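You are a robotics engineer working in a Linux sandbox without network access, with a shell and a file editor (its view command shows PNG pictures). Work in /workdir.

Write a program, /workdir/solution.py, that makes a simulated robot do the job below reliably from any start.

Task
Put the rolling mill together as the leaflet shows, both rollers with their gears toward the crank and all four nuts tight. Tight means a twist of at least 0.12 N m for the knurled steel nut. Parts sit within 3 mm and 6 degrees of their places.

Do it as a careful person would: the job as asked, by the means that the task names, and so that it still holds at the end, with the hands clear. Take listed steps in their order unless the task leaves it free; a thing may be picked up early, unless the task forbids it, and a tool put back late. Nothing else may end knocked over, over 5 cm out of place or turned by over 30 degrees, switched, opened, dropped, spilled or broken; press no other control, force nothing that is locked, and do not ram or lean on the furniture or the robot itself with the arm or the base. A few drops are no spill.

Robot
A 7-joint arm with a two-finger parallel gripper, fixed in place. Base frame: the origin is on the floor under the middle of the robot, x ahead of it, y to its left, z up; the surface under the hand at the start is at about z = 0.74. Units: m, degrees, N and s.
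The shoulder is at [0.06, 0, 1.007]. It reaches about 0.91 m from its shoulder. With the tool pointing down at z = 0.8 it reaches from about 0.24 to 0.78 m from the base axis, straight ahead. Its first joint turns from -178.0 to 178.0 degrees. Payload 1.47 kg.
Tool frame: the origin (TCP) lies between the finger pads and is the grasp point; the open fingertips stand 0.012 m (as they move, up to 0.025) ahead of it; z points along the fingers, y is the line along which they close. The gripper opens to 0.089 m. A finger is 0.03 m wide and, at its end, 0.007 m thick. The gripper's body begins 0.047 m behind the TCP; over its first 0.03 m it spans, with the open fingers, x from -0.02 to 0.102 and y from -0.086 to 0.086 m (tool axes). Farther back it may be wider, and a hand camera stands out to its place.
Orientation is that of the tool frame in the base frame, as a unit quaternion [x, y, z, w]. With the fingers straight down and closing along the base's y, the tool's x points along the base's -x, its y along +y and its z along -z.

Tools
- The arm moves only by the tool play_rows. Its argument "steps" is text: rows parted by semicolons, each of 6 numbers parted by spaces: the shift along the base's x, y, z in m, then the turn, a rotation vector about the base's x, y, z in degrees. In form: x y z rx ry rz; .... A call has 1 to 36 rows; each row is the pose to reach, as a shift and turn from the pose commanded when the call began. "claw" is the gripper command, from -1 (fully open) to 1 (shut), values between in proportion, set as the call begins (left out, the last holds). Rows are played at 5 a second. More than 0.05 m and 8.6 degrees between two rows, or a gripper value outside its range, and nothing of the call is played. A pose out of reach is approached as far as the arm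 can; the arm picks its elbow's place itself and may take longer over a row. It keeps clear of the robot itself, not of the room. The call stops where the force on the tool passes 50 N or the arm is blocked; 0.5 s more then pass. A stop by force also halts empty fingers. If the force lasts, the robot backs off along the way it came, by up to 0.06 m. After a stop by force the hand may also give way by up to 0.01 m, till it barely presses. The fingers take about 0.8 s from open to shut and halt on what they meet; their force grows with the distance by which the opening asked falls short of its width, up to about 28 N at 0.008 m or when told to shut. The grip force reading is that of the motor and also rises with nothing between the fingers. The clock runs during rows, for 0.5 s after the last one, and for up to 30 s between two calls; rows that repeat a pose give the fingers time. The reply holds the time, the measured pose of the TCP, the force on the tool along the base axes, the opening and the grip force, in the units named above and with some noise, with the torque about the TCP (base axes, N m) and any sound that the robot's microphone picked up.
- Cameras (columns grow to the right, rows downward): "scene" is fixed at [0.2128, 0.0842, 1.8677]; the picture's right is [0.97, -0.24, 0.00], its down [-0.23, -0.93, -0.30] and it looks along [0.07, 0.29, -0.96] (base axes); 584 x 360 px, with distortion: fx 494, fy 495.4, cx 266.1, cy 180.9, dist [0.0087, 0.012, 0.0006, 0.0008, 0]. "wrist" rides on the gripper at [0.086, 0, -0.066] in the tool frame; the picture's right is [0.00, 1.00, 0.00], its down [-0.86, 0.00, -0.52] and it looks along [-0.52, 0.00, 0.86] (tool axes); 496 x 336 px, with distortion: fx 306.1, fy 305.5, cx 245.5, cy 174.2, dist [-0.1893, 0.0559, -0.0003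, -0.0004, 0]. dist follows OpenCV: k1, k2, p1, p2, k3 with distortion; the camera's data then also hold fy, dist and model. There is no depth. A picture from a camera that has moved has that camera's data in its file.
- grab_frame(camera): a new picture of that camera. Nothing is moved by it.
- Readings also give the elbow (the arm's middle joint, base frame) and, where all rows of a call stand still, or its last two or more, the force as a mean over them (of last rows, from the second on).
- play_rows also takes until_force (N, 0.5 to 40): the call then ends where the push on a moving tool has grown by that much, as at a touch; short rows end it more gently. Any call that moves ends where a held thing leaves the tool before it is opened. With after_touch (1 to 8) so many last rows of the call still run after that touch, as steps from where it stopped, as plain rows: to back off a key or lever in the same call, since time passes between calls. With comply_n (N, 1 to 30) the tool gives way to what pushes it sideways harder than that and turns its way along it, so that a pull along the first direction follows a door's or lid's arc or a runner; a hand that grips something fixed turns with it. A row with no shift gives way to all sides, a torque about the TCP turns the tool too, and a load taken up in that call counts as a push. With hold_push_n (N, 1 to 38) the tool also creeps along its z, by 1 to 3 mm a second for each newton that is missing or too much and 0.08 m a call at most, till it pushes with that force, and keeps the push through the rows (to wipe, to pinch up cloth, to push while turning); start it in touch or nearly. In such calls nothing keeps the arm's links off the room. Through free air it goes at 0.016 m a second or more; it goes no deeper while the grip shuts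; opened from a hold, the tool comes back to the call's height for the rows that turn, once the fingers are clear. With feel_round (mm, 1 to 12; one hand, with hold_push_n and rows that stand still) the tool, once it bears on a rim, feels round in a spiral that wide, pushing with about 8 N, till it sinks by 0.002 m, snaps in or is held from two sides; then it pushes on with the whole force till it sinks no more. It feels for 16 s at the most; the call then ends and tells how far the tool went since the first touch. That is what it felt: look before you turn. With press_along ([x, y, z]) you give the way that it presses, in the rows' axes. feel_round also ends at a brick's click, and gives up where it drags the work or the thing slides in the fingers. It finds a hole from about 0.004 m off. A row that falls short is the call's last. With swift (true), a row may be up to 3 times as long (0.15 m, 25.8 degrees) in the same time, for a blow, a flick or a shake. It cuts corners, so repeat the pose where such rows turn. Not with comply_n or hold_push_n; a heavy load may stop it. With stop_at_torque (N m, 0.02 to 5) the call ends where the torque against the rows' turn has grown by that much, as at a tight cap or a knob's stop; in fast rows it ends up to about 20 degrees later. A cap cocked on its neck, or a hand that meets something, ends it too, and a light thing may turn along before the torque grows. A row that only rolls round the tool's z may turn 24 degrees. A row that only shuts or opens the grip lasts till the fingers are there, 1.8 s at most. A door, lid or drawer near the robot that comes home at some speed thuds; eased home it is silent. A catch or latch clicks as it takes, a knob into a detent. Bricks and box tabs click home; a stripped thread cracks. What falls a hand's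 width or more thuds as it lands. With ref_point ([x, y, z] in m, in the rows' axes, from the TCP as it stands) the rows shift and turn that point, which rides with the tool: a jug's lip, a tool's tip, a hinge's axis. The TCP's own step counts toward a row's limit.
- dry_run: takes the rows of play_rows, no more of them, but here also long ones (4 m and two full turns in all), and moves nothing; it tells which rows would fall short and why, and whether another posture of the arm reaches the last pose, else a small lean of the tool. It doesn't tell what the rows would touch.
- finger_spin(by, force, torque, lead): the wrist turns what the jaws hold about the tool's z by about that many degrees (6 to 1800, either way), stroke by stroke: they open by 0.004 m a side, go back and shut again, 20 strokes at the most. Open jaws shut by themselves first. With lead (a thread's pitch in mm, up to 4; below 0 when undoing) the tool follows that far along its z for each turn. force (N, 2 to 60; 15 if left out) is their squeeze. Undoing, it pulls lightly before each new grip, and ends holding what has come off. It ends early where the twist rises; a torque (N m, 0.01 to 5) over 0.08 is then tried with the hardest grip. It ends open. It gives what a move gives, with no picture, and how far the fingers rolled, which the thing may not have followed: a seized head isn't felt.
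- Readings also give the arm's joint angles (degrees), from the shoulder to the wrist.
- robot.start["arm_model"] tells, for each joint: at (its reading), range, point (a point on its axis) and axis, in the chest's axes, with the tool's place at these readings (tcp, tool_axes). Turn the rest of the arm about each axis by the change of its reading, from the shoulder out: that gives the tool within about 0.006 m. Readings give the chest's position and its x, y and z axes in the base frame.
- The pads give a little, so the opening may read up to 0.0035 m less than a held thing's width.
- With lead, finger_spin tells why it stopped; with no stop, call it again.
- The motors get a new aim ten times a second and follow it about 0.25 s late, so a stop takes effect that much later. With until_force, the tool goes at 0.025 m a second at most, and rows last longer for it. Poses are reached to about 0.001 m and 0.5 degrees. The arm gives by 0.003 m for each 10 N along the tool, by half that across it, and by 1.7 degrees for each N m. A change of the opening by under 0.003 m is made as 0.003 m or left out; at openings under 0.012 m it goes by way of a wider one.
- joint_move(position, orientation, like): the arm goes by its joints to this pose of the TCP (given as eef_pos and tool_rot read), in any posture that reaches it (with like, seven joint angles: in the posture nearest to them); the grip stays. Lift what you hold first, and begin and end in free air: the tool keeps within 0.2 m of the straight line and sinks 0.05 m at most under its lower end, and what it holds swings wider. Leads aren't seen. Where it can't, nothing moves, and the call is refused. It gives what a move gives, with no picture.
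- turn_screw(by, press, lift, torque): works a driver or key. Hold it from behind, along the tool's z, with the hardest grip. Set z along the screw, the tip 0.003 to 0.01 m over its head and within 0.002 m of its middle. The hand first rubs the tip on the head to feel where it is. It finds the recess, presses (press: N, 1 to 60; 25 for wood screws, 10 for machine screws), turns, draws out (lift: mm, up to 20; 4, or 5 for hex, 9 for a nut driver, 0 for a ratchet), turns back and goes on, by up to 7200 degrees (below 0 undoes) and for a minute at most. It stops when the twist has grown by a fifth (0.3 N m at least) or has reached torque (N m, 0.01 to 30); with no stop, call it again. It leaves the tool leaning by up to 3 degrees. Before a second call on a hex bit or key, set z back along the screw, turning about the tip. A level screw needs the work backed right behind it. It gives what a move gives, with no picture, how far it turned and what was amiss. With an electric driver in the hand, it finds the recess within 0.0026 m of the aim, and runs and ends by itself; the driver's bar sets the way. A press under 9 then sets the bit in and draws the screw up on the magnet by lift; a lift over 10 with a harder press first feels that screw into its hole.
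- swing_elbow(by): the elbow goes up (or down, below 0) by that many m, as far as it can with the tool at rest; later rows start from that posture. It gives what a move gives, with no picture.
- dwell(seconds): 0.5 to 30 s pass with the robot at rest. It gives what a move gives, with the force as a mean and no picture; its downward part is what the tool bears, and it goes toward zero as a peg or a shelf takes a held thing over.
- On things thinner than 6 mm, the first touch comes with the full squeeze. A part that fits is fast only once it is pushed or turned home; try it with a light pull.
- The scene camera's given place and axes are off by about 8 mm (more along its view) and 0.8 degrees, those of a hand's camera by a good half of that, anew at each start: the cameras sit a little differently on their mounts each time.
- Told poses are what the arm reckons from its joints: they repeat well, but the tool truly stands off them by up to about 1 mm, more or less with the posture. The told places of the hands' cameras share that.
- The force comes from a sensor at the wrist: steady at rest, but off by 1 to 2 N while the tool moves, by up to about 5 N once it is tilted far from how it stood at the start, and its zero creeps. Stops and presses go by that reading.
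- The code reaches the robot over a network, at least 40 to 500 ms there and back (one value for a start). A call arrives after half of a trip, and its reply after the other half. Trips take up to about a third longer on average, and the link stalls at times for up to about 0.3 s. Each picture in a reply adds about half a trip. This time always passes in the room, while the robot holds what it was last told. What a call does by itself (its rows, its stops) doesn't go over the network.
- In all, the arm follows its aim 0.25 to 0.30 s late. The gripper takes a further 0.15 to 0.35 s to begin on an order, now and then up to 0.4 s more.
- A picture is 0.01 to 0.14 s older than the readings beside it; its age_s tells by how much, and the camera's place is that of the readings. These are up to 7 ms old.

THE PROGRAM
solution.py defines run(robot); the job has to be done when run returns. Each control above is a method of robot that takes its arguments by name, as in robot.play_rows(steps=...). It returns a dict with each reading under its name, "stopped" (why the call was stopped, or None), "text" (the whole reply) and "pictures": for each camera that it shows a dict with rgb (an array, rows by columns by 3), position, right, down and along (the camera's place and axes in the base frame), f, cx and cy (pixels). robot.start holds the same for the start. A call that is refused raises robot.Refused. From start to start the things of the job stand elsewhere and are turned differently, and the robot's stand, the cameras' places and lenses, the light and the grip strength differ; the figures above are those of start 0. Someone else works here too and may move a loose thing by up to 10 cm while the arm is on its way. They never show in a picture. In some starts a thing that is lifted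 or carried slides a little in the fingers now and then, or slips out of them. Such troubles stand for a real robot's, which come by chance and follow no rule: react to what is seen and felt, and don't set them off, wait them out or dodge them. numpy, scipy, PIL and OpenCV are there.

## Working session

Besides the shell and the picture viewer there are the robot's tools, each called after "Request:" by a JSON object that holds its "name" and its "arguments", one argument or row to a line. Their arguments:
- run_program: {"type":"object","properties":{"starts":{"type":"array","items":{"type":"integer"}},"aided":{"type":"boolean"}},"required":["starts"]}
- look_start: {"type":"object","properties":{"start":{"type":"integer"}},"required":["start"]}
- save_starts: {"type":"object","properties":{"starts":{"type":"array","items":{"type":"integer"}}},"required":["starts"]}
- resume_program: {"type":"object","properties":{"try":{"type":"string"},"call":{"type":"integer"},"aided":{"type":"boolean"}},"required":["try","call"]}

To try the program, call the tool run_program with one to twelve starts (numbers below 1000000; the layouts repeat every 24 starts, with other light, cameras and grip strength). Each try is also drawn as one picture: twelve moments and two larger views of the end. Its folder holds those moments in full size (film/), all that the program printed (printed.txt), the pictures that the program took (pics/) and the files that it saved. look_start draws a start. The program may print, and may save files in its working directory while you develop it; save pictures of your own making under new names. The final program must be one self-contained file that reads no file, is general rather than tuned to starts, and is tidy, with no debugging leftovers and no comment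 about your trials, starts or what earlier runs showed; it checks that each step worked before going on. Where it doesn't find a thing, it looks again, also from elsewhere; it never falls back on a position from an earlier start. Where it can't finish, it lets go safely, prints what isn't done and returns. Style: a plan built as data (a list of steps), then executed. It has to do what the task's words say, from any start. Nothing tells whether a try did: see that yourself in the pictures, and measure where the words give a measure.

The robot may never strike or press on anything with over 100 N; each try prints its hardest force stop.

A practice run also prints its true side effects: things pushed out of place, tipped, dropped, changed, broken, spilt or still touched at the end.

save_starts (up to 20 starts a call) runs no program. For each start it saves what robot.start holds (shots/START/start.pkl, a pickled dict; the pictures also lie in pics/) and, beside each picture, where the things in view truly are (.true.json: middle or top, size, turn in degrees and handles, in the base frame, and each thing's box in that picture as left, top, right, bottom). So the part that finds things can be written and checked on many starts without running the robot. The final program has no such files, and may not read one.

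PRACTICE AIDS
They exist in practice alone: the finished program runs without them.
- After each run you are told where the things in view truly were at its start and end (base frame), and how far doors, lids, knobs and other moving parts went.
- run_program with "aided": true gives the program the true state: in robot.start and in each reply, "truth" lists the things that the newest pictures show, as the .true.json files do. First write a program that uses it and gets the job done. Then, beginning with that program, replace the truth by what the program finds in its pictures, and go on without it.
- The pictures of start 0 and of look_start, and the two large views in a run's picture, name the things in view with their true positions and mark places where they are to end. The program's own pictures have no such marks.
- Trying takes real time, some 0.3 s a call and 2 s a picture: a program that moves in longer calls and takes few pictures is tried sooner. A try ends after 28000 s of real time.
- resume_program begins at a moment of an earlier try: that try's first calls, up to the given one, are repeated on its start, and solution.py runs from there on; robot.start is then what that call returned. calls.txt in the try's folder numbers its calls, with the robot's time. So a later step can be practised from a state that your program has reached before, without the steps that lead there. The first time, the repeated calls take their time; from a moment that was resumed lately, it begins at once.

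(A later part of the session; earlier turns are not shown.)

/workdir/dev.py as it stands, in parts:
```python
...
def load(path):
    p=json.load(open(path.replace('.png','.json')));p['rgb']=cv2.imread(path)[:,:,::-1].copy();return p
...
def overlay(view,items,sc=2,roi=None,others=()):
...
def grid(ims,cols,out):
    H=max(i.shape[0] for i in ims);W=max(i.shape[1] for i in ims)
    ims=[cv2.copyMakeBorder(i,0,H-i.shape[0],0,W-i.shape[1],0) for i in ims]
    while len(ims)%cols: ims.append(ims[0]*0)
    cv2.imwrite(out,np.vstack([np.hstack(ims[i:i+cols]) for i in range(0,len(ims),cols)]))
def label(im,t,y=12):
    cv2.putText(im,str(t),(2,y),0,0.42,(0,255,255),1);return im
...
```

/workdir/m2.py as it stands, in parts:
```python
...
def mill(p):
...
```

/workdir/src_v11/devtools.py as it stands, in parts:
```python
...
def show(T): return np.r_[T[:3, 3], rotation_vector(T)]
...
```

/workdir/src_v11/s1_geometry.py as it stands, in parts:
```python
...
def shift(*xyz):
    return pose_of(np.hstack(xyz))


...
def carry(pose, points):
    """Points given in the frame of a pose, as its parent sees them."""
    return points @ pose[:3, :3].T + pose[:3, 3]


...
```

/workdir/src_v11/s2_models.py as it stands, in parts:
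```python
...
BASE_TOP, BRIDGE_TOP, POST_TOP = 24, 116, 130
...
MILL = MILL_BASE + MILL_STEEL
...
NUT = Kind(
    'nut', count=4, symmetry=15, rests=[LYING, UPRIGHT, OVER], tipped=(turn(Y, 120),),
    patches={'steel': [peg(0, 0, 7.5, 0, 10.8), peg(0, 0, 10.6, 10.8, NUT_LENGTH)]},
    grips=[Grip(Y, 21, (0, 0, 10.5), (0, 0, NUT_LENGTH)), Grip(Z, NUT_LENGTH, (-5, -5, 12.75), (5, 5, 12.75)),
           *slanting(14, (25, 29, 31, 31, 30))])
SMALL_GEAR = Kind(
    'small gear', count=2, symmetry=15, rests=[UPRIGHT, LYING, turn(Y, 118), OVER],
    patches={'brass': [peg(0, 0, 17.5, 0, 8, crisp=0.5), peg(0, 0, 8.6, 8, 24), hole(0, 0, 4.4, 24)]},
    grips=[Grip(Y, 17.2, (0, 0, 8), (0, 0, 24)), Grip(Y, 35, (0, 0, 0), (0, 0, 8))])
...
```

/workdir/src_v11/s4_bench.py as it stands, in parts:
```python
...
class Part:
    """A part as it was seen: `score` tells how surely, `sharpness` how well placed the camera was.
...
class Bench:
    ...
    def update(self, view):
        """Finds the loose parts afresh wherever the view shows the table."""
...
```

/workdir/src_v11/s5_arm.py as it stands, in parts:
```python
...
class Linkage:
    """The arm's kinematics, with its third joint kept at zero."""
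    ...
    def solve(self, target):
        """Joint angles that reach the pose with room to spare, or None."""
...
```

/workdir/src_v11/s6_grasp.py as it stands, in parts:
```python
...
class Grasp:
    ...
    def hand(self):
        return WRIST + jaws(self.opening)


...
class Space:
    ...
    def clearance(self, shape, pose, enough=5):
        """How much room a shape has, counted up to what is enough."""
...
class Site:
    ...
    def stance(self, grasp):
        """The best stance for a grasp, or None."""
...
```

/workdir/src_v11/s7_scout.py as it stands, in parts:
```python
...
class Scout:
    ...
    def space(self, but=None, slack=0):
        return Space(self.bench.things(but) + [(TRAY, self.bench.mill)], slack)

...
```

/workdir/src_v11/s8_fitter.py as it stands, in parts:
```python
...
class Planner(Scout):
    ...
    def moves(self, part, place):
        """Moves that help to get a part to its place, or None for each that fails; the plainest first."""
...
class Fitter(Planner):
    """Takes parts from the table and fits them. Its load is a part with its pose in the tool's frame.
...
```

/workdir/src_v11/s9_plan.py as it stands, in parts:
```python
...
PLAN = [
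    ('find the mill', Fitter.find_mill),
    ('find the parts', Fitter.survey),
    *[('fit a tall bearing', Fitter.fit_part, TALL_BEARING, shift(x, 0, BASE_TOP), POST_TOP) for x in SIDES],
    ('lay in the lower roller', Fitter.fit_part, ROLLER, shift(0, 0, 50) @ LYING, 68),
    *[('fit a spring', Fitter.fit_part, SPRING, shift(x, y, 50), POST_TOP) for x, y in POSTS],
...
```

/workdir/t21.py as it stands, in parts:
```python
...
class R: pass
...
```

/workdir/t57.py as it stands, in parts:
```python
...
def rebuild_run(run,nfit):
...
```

View /workdir/runs/035_start12/film.png

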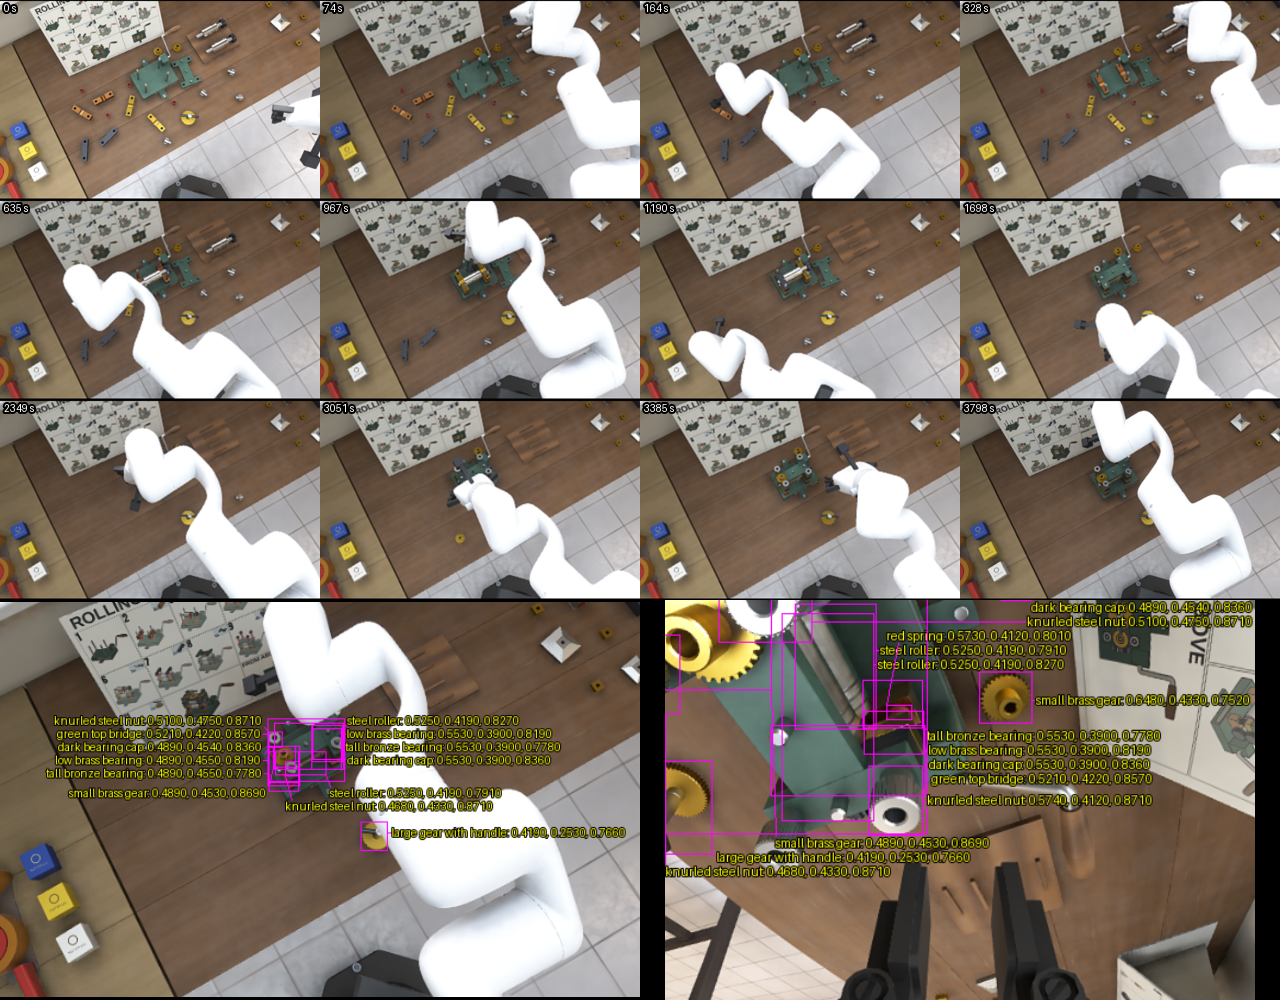

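```bash
cd /workdir; wc -l runs/035_start12/calls.txt; sed -n 1130,1136p runs/035_start12/calls.txt | cut -c1-200; grep -n "finger_spin" runs/035_start12/calls.txt | tail -2 | cut -c1-200; ls runs/035_start12/pics | tail -3
```

```text
1457 runs/035_start12/calls.txt
1130 2684.5 s joint_move
1131 2686.2 s joint_move
1132 2687.9 s dwell
1133 2688.2 s grab_frame
1134 2691.2 s joint_move
1135 2692.9 s dwell
1136 2693.3 s grab_frame
1161:1161 2865.0 s finger_spin
1162:1162 2897.8 s finger_spin
967_wrist.png
999_wrist.json
999_wrist.png
```

```bash
cd /workdir && cat t21.py | head -20; sed -n 1160,1330p runs/035_start12/calls.txt | awk '{printf "%s:%s ", $1, substr($4,1,4)}' | fold -w 200; cat runs/035_start12/pics/000_wrist.json | head -c 600; ls runs/035_start12 shots | head -30
```

```text
from t18 import *
class R: pass
def fitter_of(run,step):
    S=states(run)[step];f=Fitter.__new__(Fitter);f.chance=np.random.default_rng(0);f.bench=bench_of(S['state']);f.arm=R();f.arm.linkage=Linkage(S['start']);f.load=None;f.shunned=[];return f
if __name__=='__main__':
    f=fitter_of('runs/014_start1',21);b=f.bench
    for p in b.loose: print(p.kind.name,show(inv(b.mill)@p.pose),carry(inv(b.mill),p.middle),p.score, (inv(b.mill)@p.pose)[:3,2])
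    print(carry(inv(b.mill),f.arm.linkage.shoulder),show(inv(b.mill)@b.fixtures[1][1]))
    p=[p for p in b.loose if p.kind is NUT][0]
    t=time.time();m=f.next_move(p,b.mill@shift(45,-30,125));print(m and (m[1].role,m[2].width),time.time()-t)
    src=Site('source',NUT,p.pose,f.space(but=p),b.level,f.arm.linkage)
    ok=[(g,src.stance(g)) for g in grasps_of(NUT) if np.isfinite(src.guesses(g).min())]
    print(len(ok),[(g.width,round(g.cost+s.cost,1)) for g,s in ok if s][:20])
    ims=[]
    for n,v in views_of('runs/014_start1',545,900):
        if v.sees(hull_of(*p.thing)) and len(ims)<3: ims.append(label(overlay(v,b.things(),1.3),n))
    grid(ims,3,'v/a.png')
1160:fing 1161:fing 1162:fing 1163:play 1164:play 1165:play 1166:play 1167:join 1168:dwel 1169:grab 1170:join 1171:dwel 1172:grab 1173:join 1174:dwel 1175:grab 1176:join 1177:dwel 1178:grab 1179:join 
1180:join 1181:dwel 1182:grab 1183:play 1184:join 1185:play 1186:dwel 1187:grab 1188:play 1189:play 1190:play 1191:play 1192:dwel 1193:grab 1194:play 1195:play 1196:join 1197:join 1198:play 1199:play 
1200:play 1201:play 1202:play 1203:play 1204:join 1205:dwel 1206:grab 1207:join 1208:join 1209:dwel 1210:grab 1211:play 1212:join 1213:join 1214:play 1215:dwel 1216:grab 1217:play 1218:play 1219:play 
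1220:play 1221:dwel 1222:grab 1223:play 1224:play 1225:join 1226:join 1227:dwel 1228:grab 1229:play 1230:play 1231:play 1232:play 1233:play 1234:play 1235:play 1236:play 1237:join 1238:dwel 1239:grab 
1240:join 1241:dwel 1242:grab 1243:join 1244:dwel 1245:grab 1246:join 1247:dwel 1248:grab 1249:join 1250:join 1251:dwel 1252:grab 1253:play 1254:join 1255:join 1256:play 1257:dwel 1258:grab 1259:play 
1260:play 1261:play 1262:play 1263:play 1264:join 1265:join 1266:dwel 1267:grab 1268:join 1269:join 1270:dwel 1271:grab 1272:join 1273:dwel 1274:grab 1275:play 1276:join 1277:play 1278:dwel 1279:grab 
1280:play 1281:play 1282:play 1283:play 1284:join 1285:join 1286:dwel 1287:grab 1288:join 1289:join 1290:dwel 1291:grab 1292:join 1293:dwel 1294:grab 1295:join 1296:join 1297:join 1298:dwel 1299:grab 
1300:join 1301:dwel 1302:grab 1303:join 1304:dwel 1305:grab 1306:join 1307:join 1308:dwel 1309:grab 1310:join 1311:dwel 1312:grab 1313:join 1314:dwel 1315:grab 1316:join 1317:dwel 1318:grab 1319:join 
1320:join 1321:dwel 1322:grab 1323:join 1324:join 1325:dwel 1326:grab 1327:join 1328:dwel 1329:grab 1330:join {"position": [0.3154, 0.0363, 1.1972], "right": [0.0008, 1.0, -0.0015], "down": [0.8563, -0.0, 0.5165], "along": [0.5165, -0.0017, -0.8563], "f": 306.1, "cx": 245.5, "cy": 174.2, "fy": 305.5, "dist": [-0.1893, 0.0559, -0.0003, -0.0004, 0], "model": "radial", "age_s": 0.019}runs/035_start12:
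calls.txt
film
film.png
pics
printed.txt
solution.py

shots:
0
1
10
11
120
144
145
146
147
148
149
150
151
152
153
154
155
168
169
170
171
```

Request:
{"name": "save_starts", "arguments": {
  "starts": [12,13,14,15,16,17,18,19,20,21,22,23]
}}

```text
shots/12: start.pkl, pics/000_scene.true.json, pics/000_wrist.true.json
shots/13: start.pkl, pics/000_scene.true.json, pics/000_wrist.true.json
shots/14: start.pkl, pics/000_scene.true.json, pics/000_wrist.true.json
shots/15: start.pkl, pics/000_scene.true.json, pics/000_wrist.true.json
shots/16: start.pkl, pics/000_scene.true.json, pics/000_wrist.true.json
shots/17: start.pkl, pics/000_scene.true.json, pics/000_wrist.true.json
shots/18: start.pkl, pics/000_scene.true.json, pics/000_wrist.true.json
shots/19: start.pkl, pics/000_scene.true.json, pics/000_wrist.true.json
shots/20: start.pkl, pics/000_scene.true.json, pics/000_wrist.true.json
shots/21: start.pkl, pics/000_scene.true.json, pics/000_wrist.true.json
shots/22: start.pkl, pics/000_scene.true.json, pics/000_wrist.true.json
shots/23: start.pkl, pics/000_scene.true.json, pics/000_wrist.true.json
```

```bash
cd /workdir && cat > t61.py <<'E'
from t57 import *
from t21 import R
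run='runs/035_start12'
def setup(nfit=18):
    b,mk=rebuild_run(run,0)
    fs=sorted(int(os.path.basename(f).split('_')[0]) for f in glob.glob(run+'/pics/*_wrist.png'))
    parts=[s for s in PLAN[2:2+nfit]]
    for s in parts:
        if s[1] is Fitter.screw_on: b.fitted.append(Part(NUT,b.mill@shift(s[2][0,3],s[2][1,3],BRIDGE_TOP)))
        else: b.fitted.append(Part(s[2],b.mill@s[3]))
    f=Fitter.__new__(Fitter);f.chance=np.random.default_rng(0);f.bench=b;f.arm=R();f.arm.linkage=Linkage(pickle.load(open('shots/12/start.pkl','rb')));f.load=None;f.shunned=[]
    return f,b,mk,fs
if __name__=='__main__':
    f,b,mk,fs=setup()
    print(show(b.mill),show(inv(b.mill)@b.fixtures[1][1]))
    b.update(mk(1252));print([(p.kind.name,carry(inv(b.mill),p.middle).round(),p.score) for p in b.loose])
    part=[p for p in b.loose if p.kind is SMALL_GEAR][0];place=b.mill@shift(45,0,BRIDGE_TOP)
    t=time.time()
    for m in f.moves(part,place):
        if not m: print(None,time.time()-t);continue
        st=m.source.stance(m.grasp);T=inv(b.mill)@st.tool
        print(m.part.kind.name,m.target.role,m.grasp.width,m.grasp.opening,'tcp',T[:3,3],'z',T[:3,2],'x',T[:3,0],'via',(inv(b.mill)@st.via)[:3,3],'hover',(inv(b.mill)@st.hover)[:3,3],'cost %.1f'%st.cost,'J',f.arm.linkage.solve(st.tool),'room',m.source.space.clearance(m.grasp.hand,st.tool),time.time()-t)
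    ims=[]
    for n in (1252,1258,1267,1279):
        v=mk(n);print(n,show(inv(b.mill)@v.hand[1]));ims.append(label(overlay(v,[(MILL,b.mill),b.fixtures[1]]+[p.thing for p in b.loose],1.2),n))
    grid(ims,2,'v/a.png')
E
python t61.py
```

```text
[521.4  420.72 740.15   0.     0.   -44.89] [-64.   169.     0.   -27.99   1.01  -4.04]Traceback (most recent call last):
  File "/workdir/t61.py", line 16, in <module>
    b.update(mk(1252));print([(p.kind.name,carry(inv(b.mill),p.middle).round(),p.score) for p in b.loose])
             ~~^^^^^^
  File "/workdir/t57.py", line 12, in <lambda>
    return b,lambda n:mk(f'{run}/pics/{n:03d}_wrist.png',c)
                      ~~^^^^^^^^^^^^^^^^^^^^^^^^^^^^^^^^^^^
  File "/workdir/t57.py", line 7, in mk
    v=View(load(f),c,wood);v.hand=(jaws(89),v.told@inv(MOUNT));return v
           ~~~~^^^
  File "/workdir/dev.py", line 7, in load
    p=json.load(open(path.replace('.png','.json')));p['rgb']=cv2.imread(path)[:,:,::-1].copy();return p
                ~~~~^^^^^^^^^^^^^^^^^^^^^^^^^^^^^^
FileNotFoundError: [Errno 2] No such file or directory: 'runs/035_start12/pics/1252_wrist.json'
```

View /workdir/v/a.png

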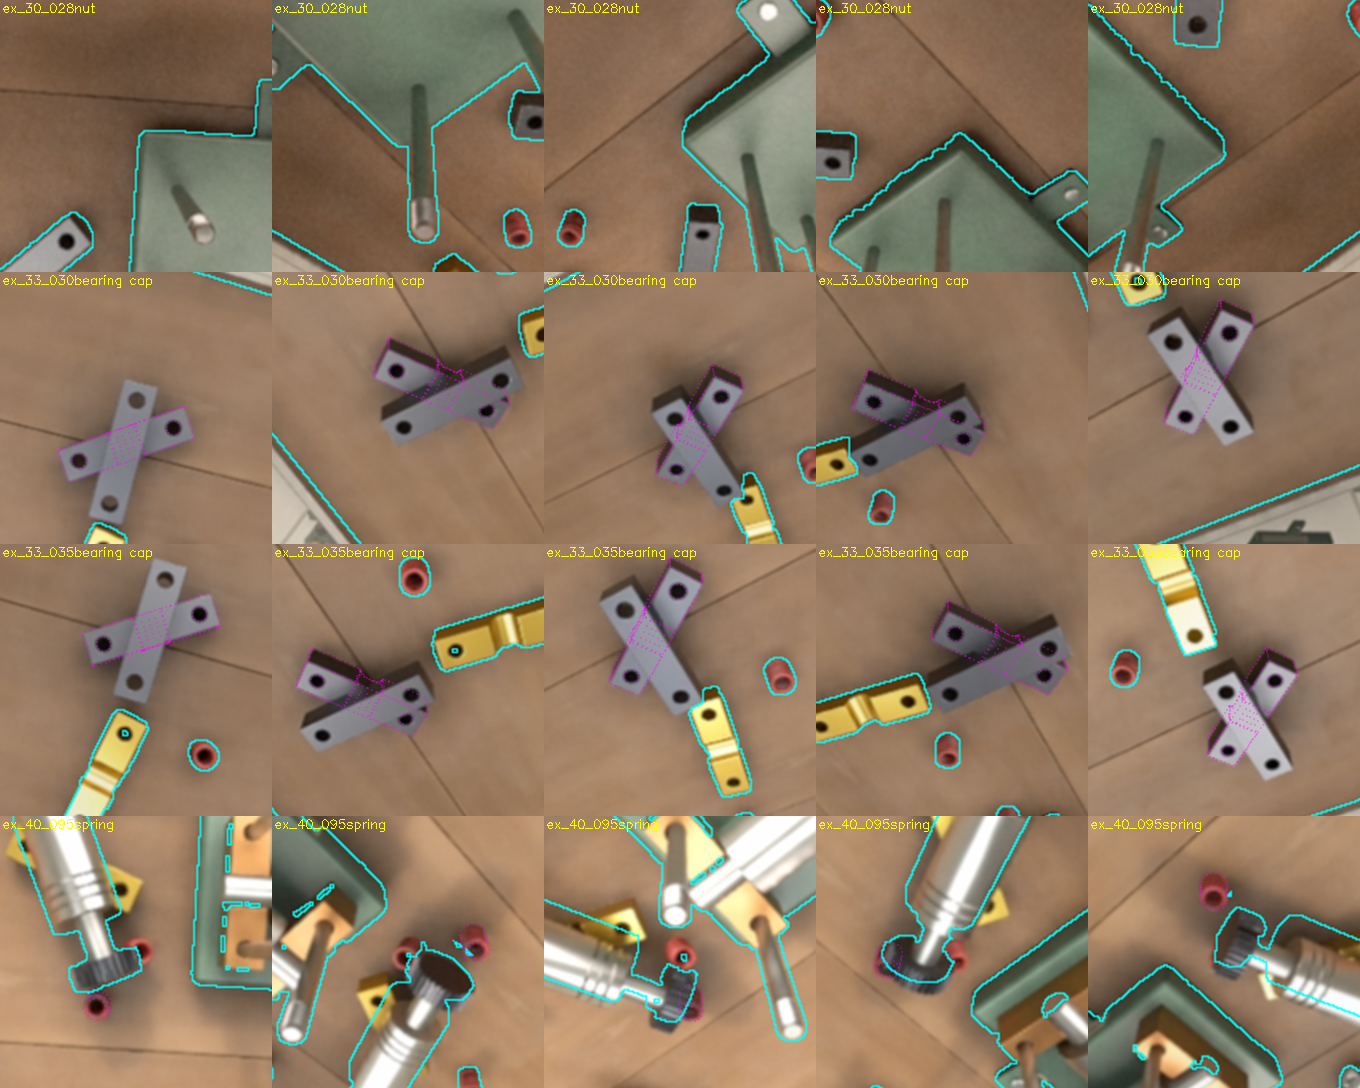

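```bash
cd /workdir && ls runs/035_start12/pics | grep png | sed 's/_wrist.png//' | sort -n | tr '\n' ' ' | tail -c 500; echo; grep -c grab runs/035_start12/calls.txt; ls runs/035_start12/pics | grep -c png
```

```text
9 915 918 921 924 932 938 947 958 961 964 967 999 1002 1005 1009 1013 1019 1022 1025 1028 1035 1041 1049 1142 1145 1148 1151 1156 1162 1165 1168 1171 1177 1183 1192 1203 1206 1209 1212 1241 1244 1247 1250 1254 1259 1265 1278 1283 1289 1295 1301 1312 1315 1318 1321 1325 1331 1340 1344 1348 1353 1361 1365 1368 1373 1376 1379 1383 1386 1389 1392 1396 1400 1403 1406 1409 1413 1417 1420 1423 1426 1429 1432 1435 1440 1444 1447 1452 1461 1465 1468 1474 1483 1487 1490 1500 1504 1507 1512 1521 1525 1528 
257
259
```

```bash
cd /workdir && sed -i 's/^    f,b,mk,fs=setup()/    f,b,mk0,fs=setup();G=[int(l.split()[0]) for l in open(run+"\/calls.txt") if "grab" in l];P=dict(zip(G[::-1],fs[::-1]));mk=lambda n:mk0(P[n])/' t61.py && python t61.py
```

```text
[521.4  420.72 740.15   0.     0.   -44.89] [-64.   169.     0.   -27.99   1.01  -4.04]
[('small gear', array([82., 97., 12.]), np.float32(1.1632346))]
None 3.572526693344116
None 12.990428924560547
None 22.325352668762207
None 30.931183338165283
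None 40.28306341171265
None 50.15790319442749
1252 [  76.31   58.28  200.82 -118.86 -101.84  -32.79]
1258 [ 70.68  95.02  99.91 -11.04 164.81   1.61]
1267 [  75.89   58.46  200.69 -118.89 -102.12  -32.9 ]
1279 [ 58.98  96.7   99.88  34.78 167.78   6.71]
```

View /workdir/v/a.png

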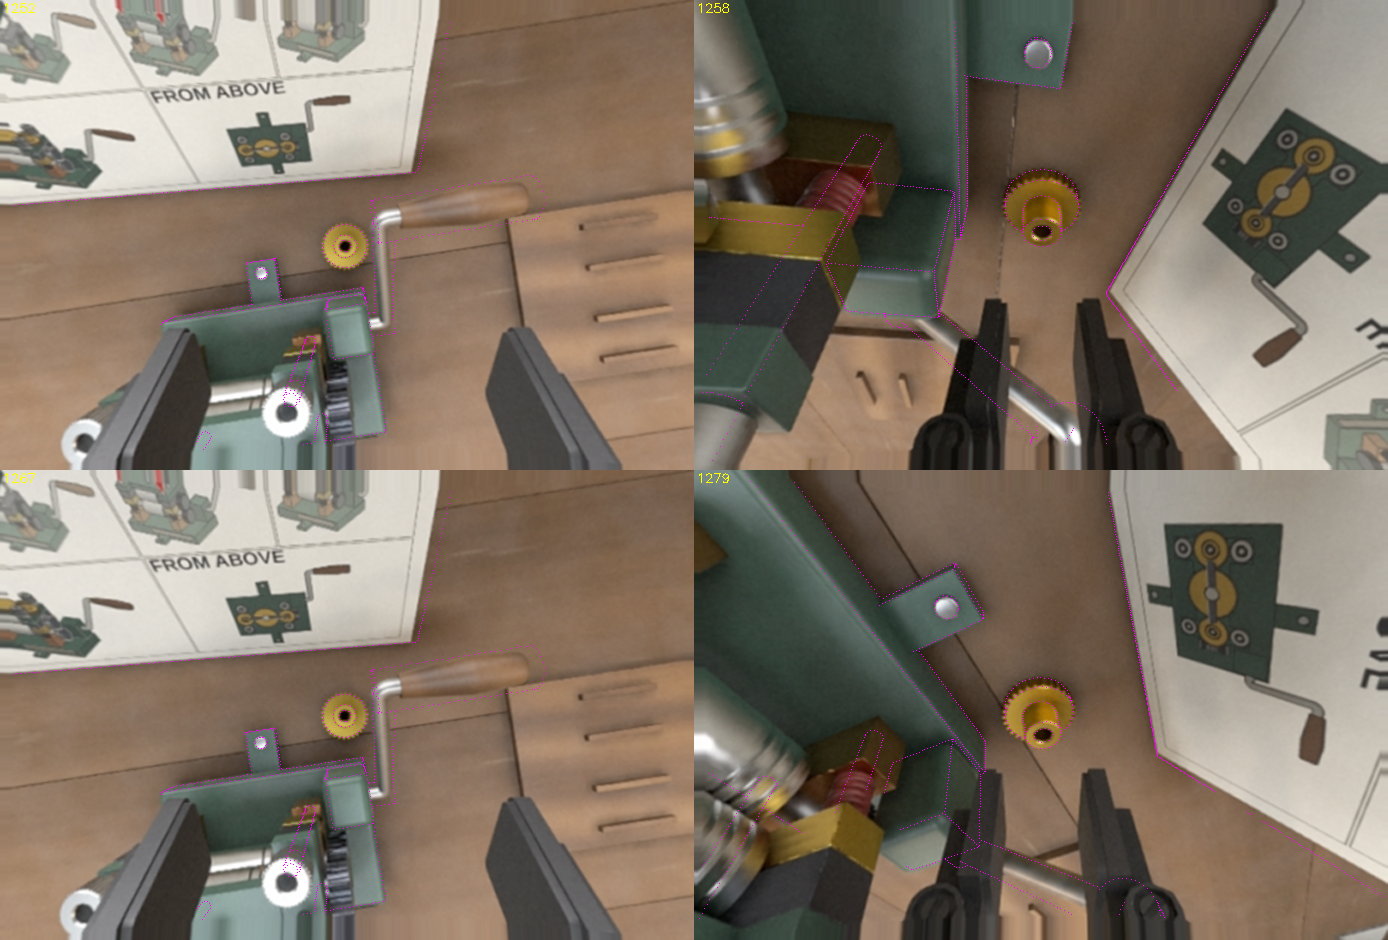

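```bash
cd /workdir && md5sum solution.py final_v11.py && ls && wc -l src/* solution.py
```

```text
cb4a31a8944507b89687983d1f736301  solution.py
cb4a31a8944507b89687983d1f736301  final_v11.py
build.py
cal.pkl
cal1.pkl
cal2.pkl
col.pkl
dev.py
dv.py
e1.py
e2.py
e3.py
e4.py
e5.py
edit.py
exp1.py
final_v11.py
kin.py
lib0.py
lint.py
m1.pkl
m1.py
m2.pkl
m2.py
m3.py
m4.py
m4_00.pkl
m4_10.pkl
m4_11.pkl
m5.py
m6.py
m7.py
m8.py
mont.py
p1.py
p2.py
p3.py
p4.py
p5.py
p6.py
p7.py
p8.py
parts.pkl
pics
runs
shape.py
shots
sl.py
sm.py
solution.py
src
src_v1
src_v10
src_v10b
src_v11
src_v2
src_v3
src_v4
src_v5
src_v6
src_v7
src_v8
src_v9
start0
t1.py
t10.py
t11.py
t12.py
t13.py
t14.py
t15.py
t16.py
t17.py
t18.py
t19.py
t2.py
t20.py
t21.py
t22.py
t23.py
t24.py
t25.py
t26.py
t27.py
t28.py
t29.py
t3.py
t30.py
t31.py
t32.py
t33.py
t34.py
t35.py
t36.py
t37.py
t38.py
t39.py
t4.py
t40.py
t41.py
t42.py
t43.py
t44.py
t45.py
t46.py
t47.py
t48.py
t49.py
t5.py
t50.py
t51.py
t52.py
t53.py
t54.py
t55.py
t56.py
t57.py
t58.py
t59.py
t6.py
t60.py
t61.py
t7.py
t8.py
t9.py
tools.py
v
vis.py
    81 src/devtools.py
   223 src/s1_geometry.py
   154 src/s2_models.py
   309 src/s3_vision.py
   236 src/s4_bench.py
   128 src/s5_arm.py
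   205 src/s6_grasp.py
   152 src/s7_scout.py
   405 src/s8_fitter.py
    45 src/s9_plan.py
  1827 solution.py
  3765 total
```

```bash
cd /workdir && cat t61.py && cat runs/035_start12/printed.txt | tail -40; ls runs/035_start12 | head -30
```

```text
from t57 import *
from t21 import R
run='runs/035_start12'
def setup(nfit=18):
    b,mk=rebuild_run(run,0)
    fs=sorted(int(os.path.basename(f).split('_')[0]) for f in glob.glob(run+'/pics/*_wrist.png'))
    parts=[s for s in PLAN[2:2+nfit]]
    for s in parts:
        if s[1] is Fitter.screw_on: b.fitted.append(Part(NUT,b.mill@shift(s[2][0,3],s[2][1,3],BRIDGE_TOP)))
        else: b.fitted.append(Part(s[2],b.mill@s[3]))
    f=Fitter.__new__(Fitter);f.chance=np.random.default_rng(0);f.bench=b;f.arm=R();f.arm.linkage=Linkage(pickle.load(open('shots/12/start.pkl','rb')));f.load=None;f.shunned=[]
    return f,b,mk,fs
if __name__=='__main__':
    f,b,mk0,fs=setup();G=[int(l.split()[0]) for l in open(run+"/calls.txt") if "grab" in l];P=dict(zip(G[::-1],fs[::-1]));mk=lambda n:mk0(P[n])
    print(show(b.mill),show(inv(b.mill)@b.fixtures[1][1]))
    b.update(mk(1252));print([(p.kind.name,carry(inv(b.mill),p.middle).round(),p.score) for p in b.loose])
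    part=[p for p in b.loose if p.kind is SMALL_GEAR][0];place=b.mill@shift(45,0,BRIDGE_TOP)
    t=time.time()
    for m in f.moves(part,place):
        if not m: print(None,time.time()-t);continue
        st=m.source.stance(m.grasp);T=inv(b.mill)@st.tool
        print(m.part.kind.name,m.target.role,m.grasp.width,m.grasp.opening,'tcp',T[:3,3],'z',T[:3,2],'x',T[:3,0],'via',(inv(b.mill)@st.via)[:3,3],'hover',(inv(b.mill)@st.hover)[:3,3],'cost %.1f'%st.cost,'J',f.arm.linkage.solve(st.tool),'room',m.source.space.clearance(m.grasp.hand,st.tool),time.time()-t)
    ims=[]
    for n in (1252,1258,1267,1279):
        v=mk(n);print(n,show(inv(b.mill)@v.hand[1]));ims.append(label(overlay(v,[(MILL,b.mill),b.fixtures[1]]+[p.thing for p in b.loose],1.2),n))
    grid(ims,2,'v/a.png')
Trying to screw on a nut: the nut is not where it was.
Trying to screw on a nut: the nut does not go down to its seat.
Trying to fit a small gear: something is in the way of the small gear.
Trying to fit a small gear: something is in the way of the small gear.
Trying to fit a small gear: there is no small gear that the hand can bring to its place.
Trying to fit a small gear: something is in the way of the small gear.
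Trying to fit a small gear: something is in the way of the small gear.
Trying to fit a small gear: something is in the way to the small gear.
Trying to fit a small gear: something is in the way of the small gear.
Trying to fit a small gear: something is in the way to the small gear.
Not done: fit a small gear; fit the large gear.
calls.txt
film
film.png
pics
printed.txt
solution.py
```

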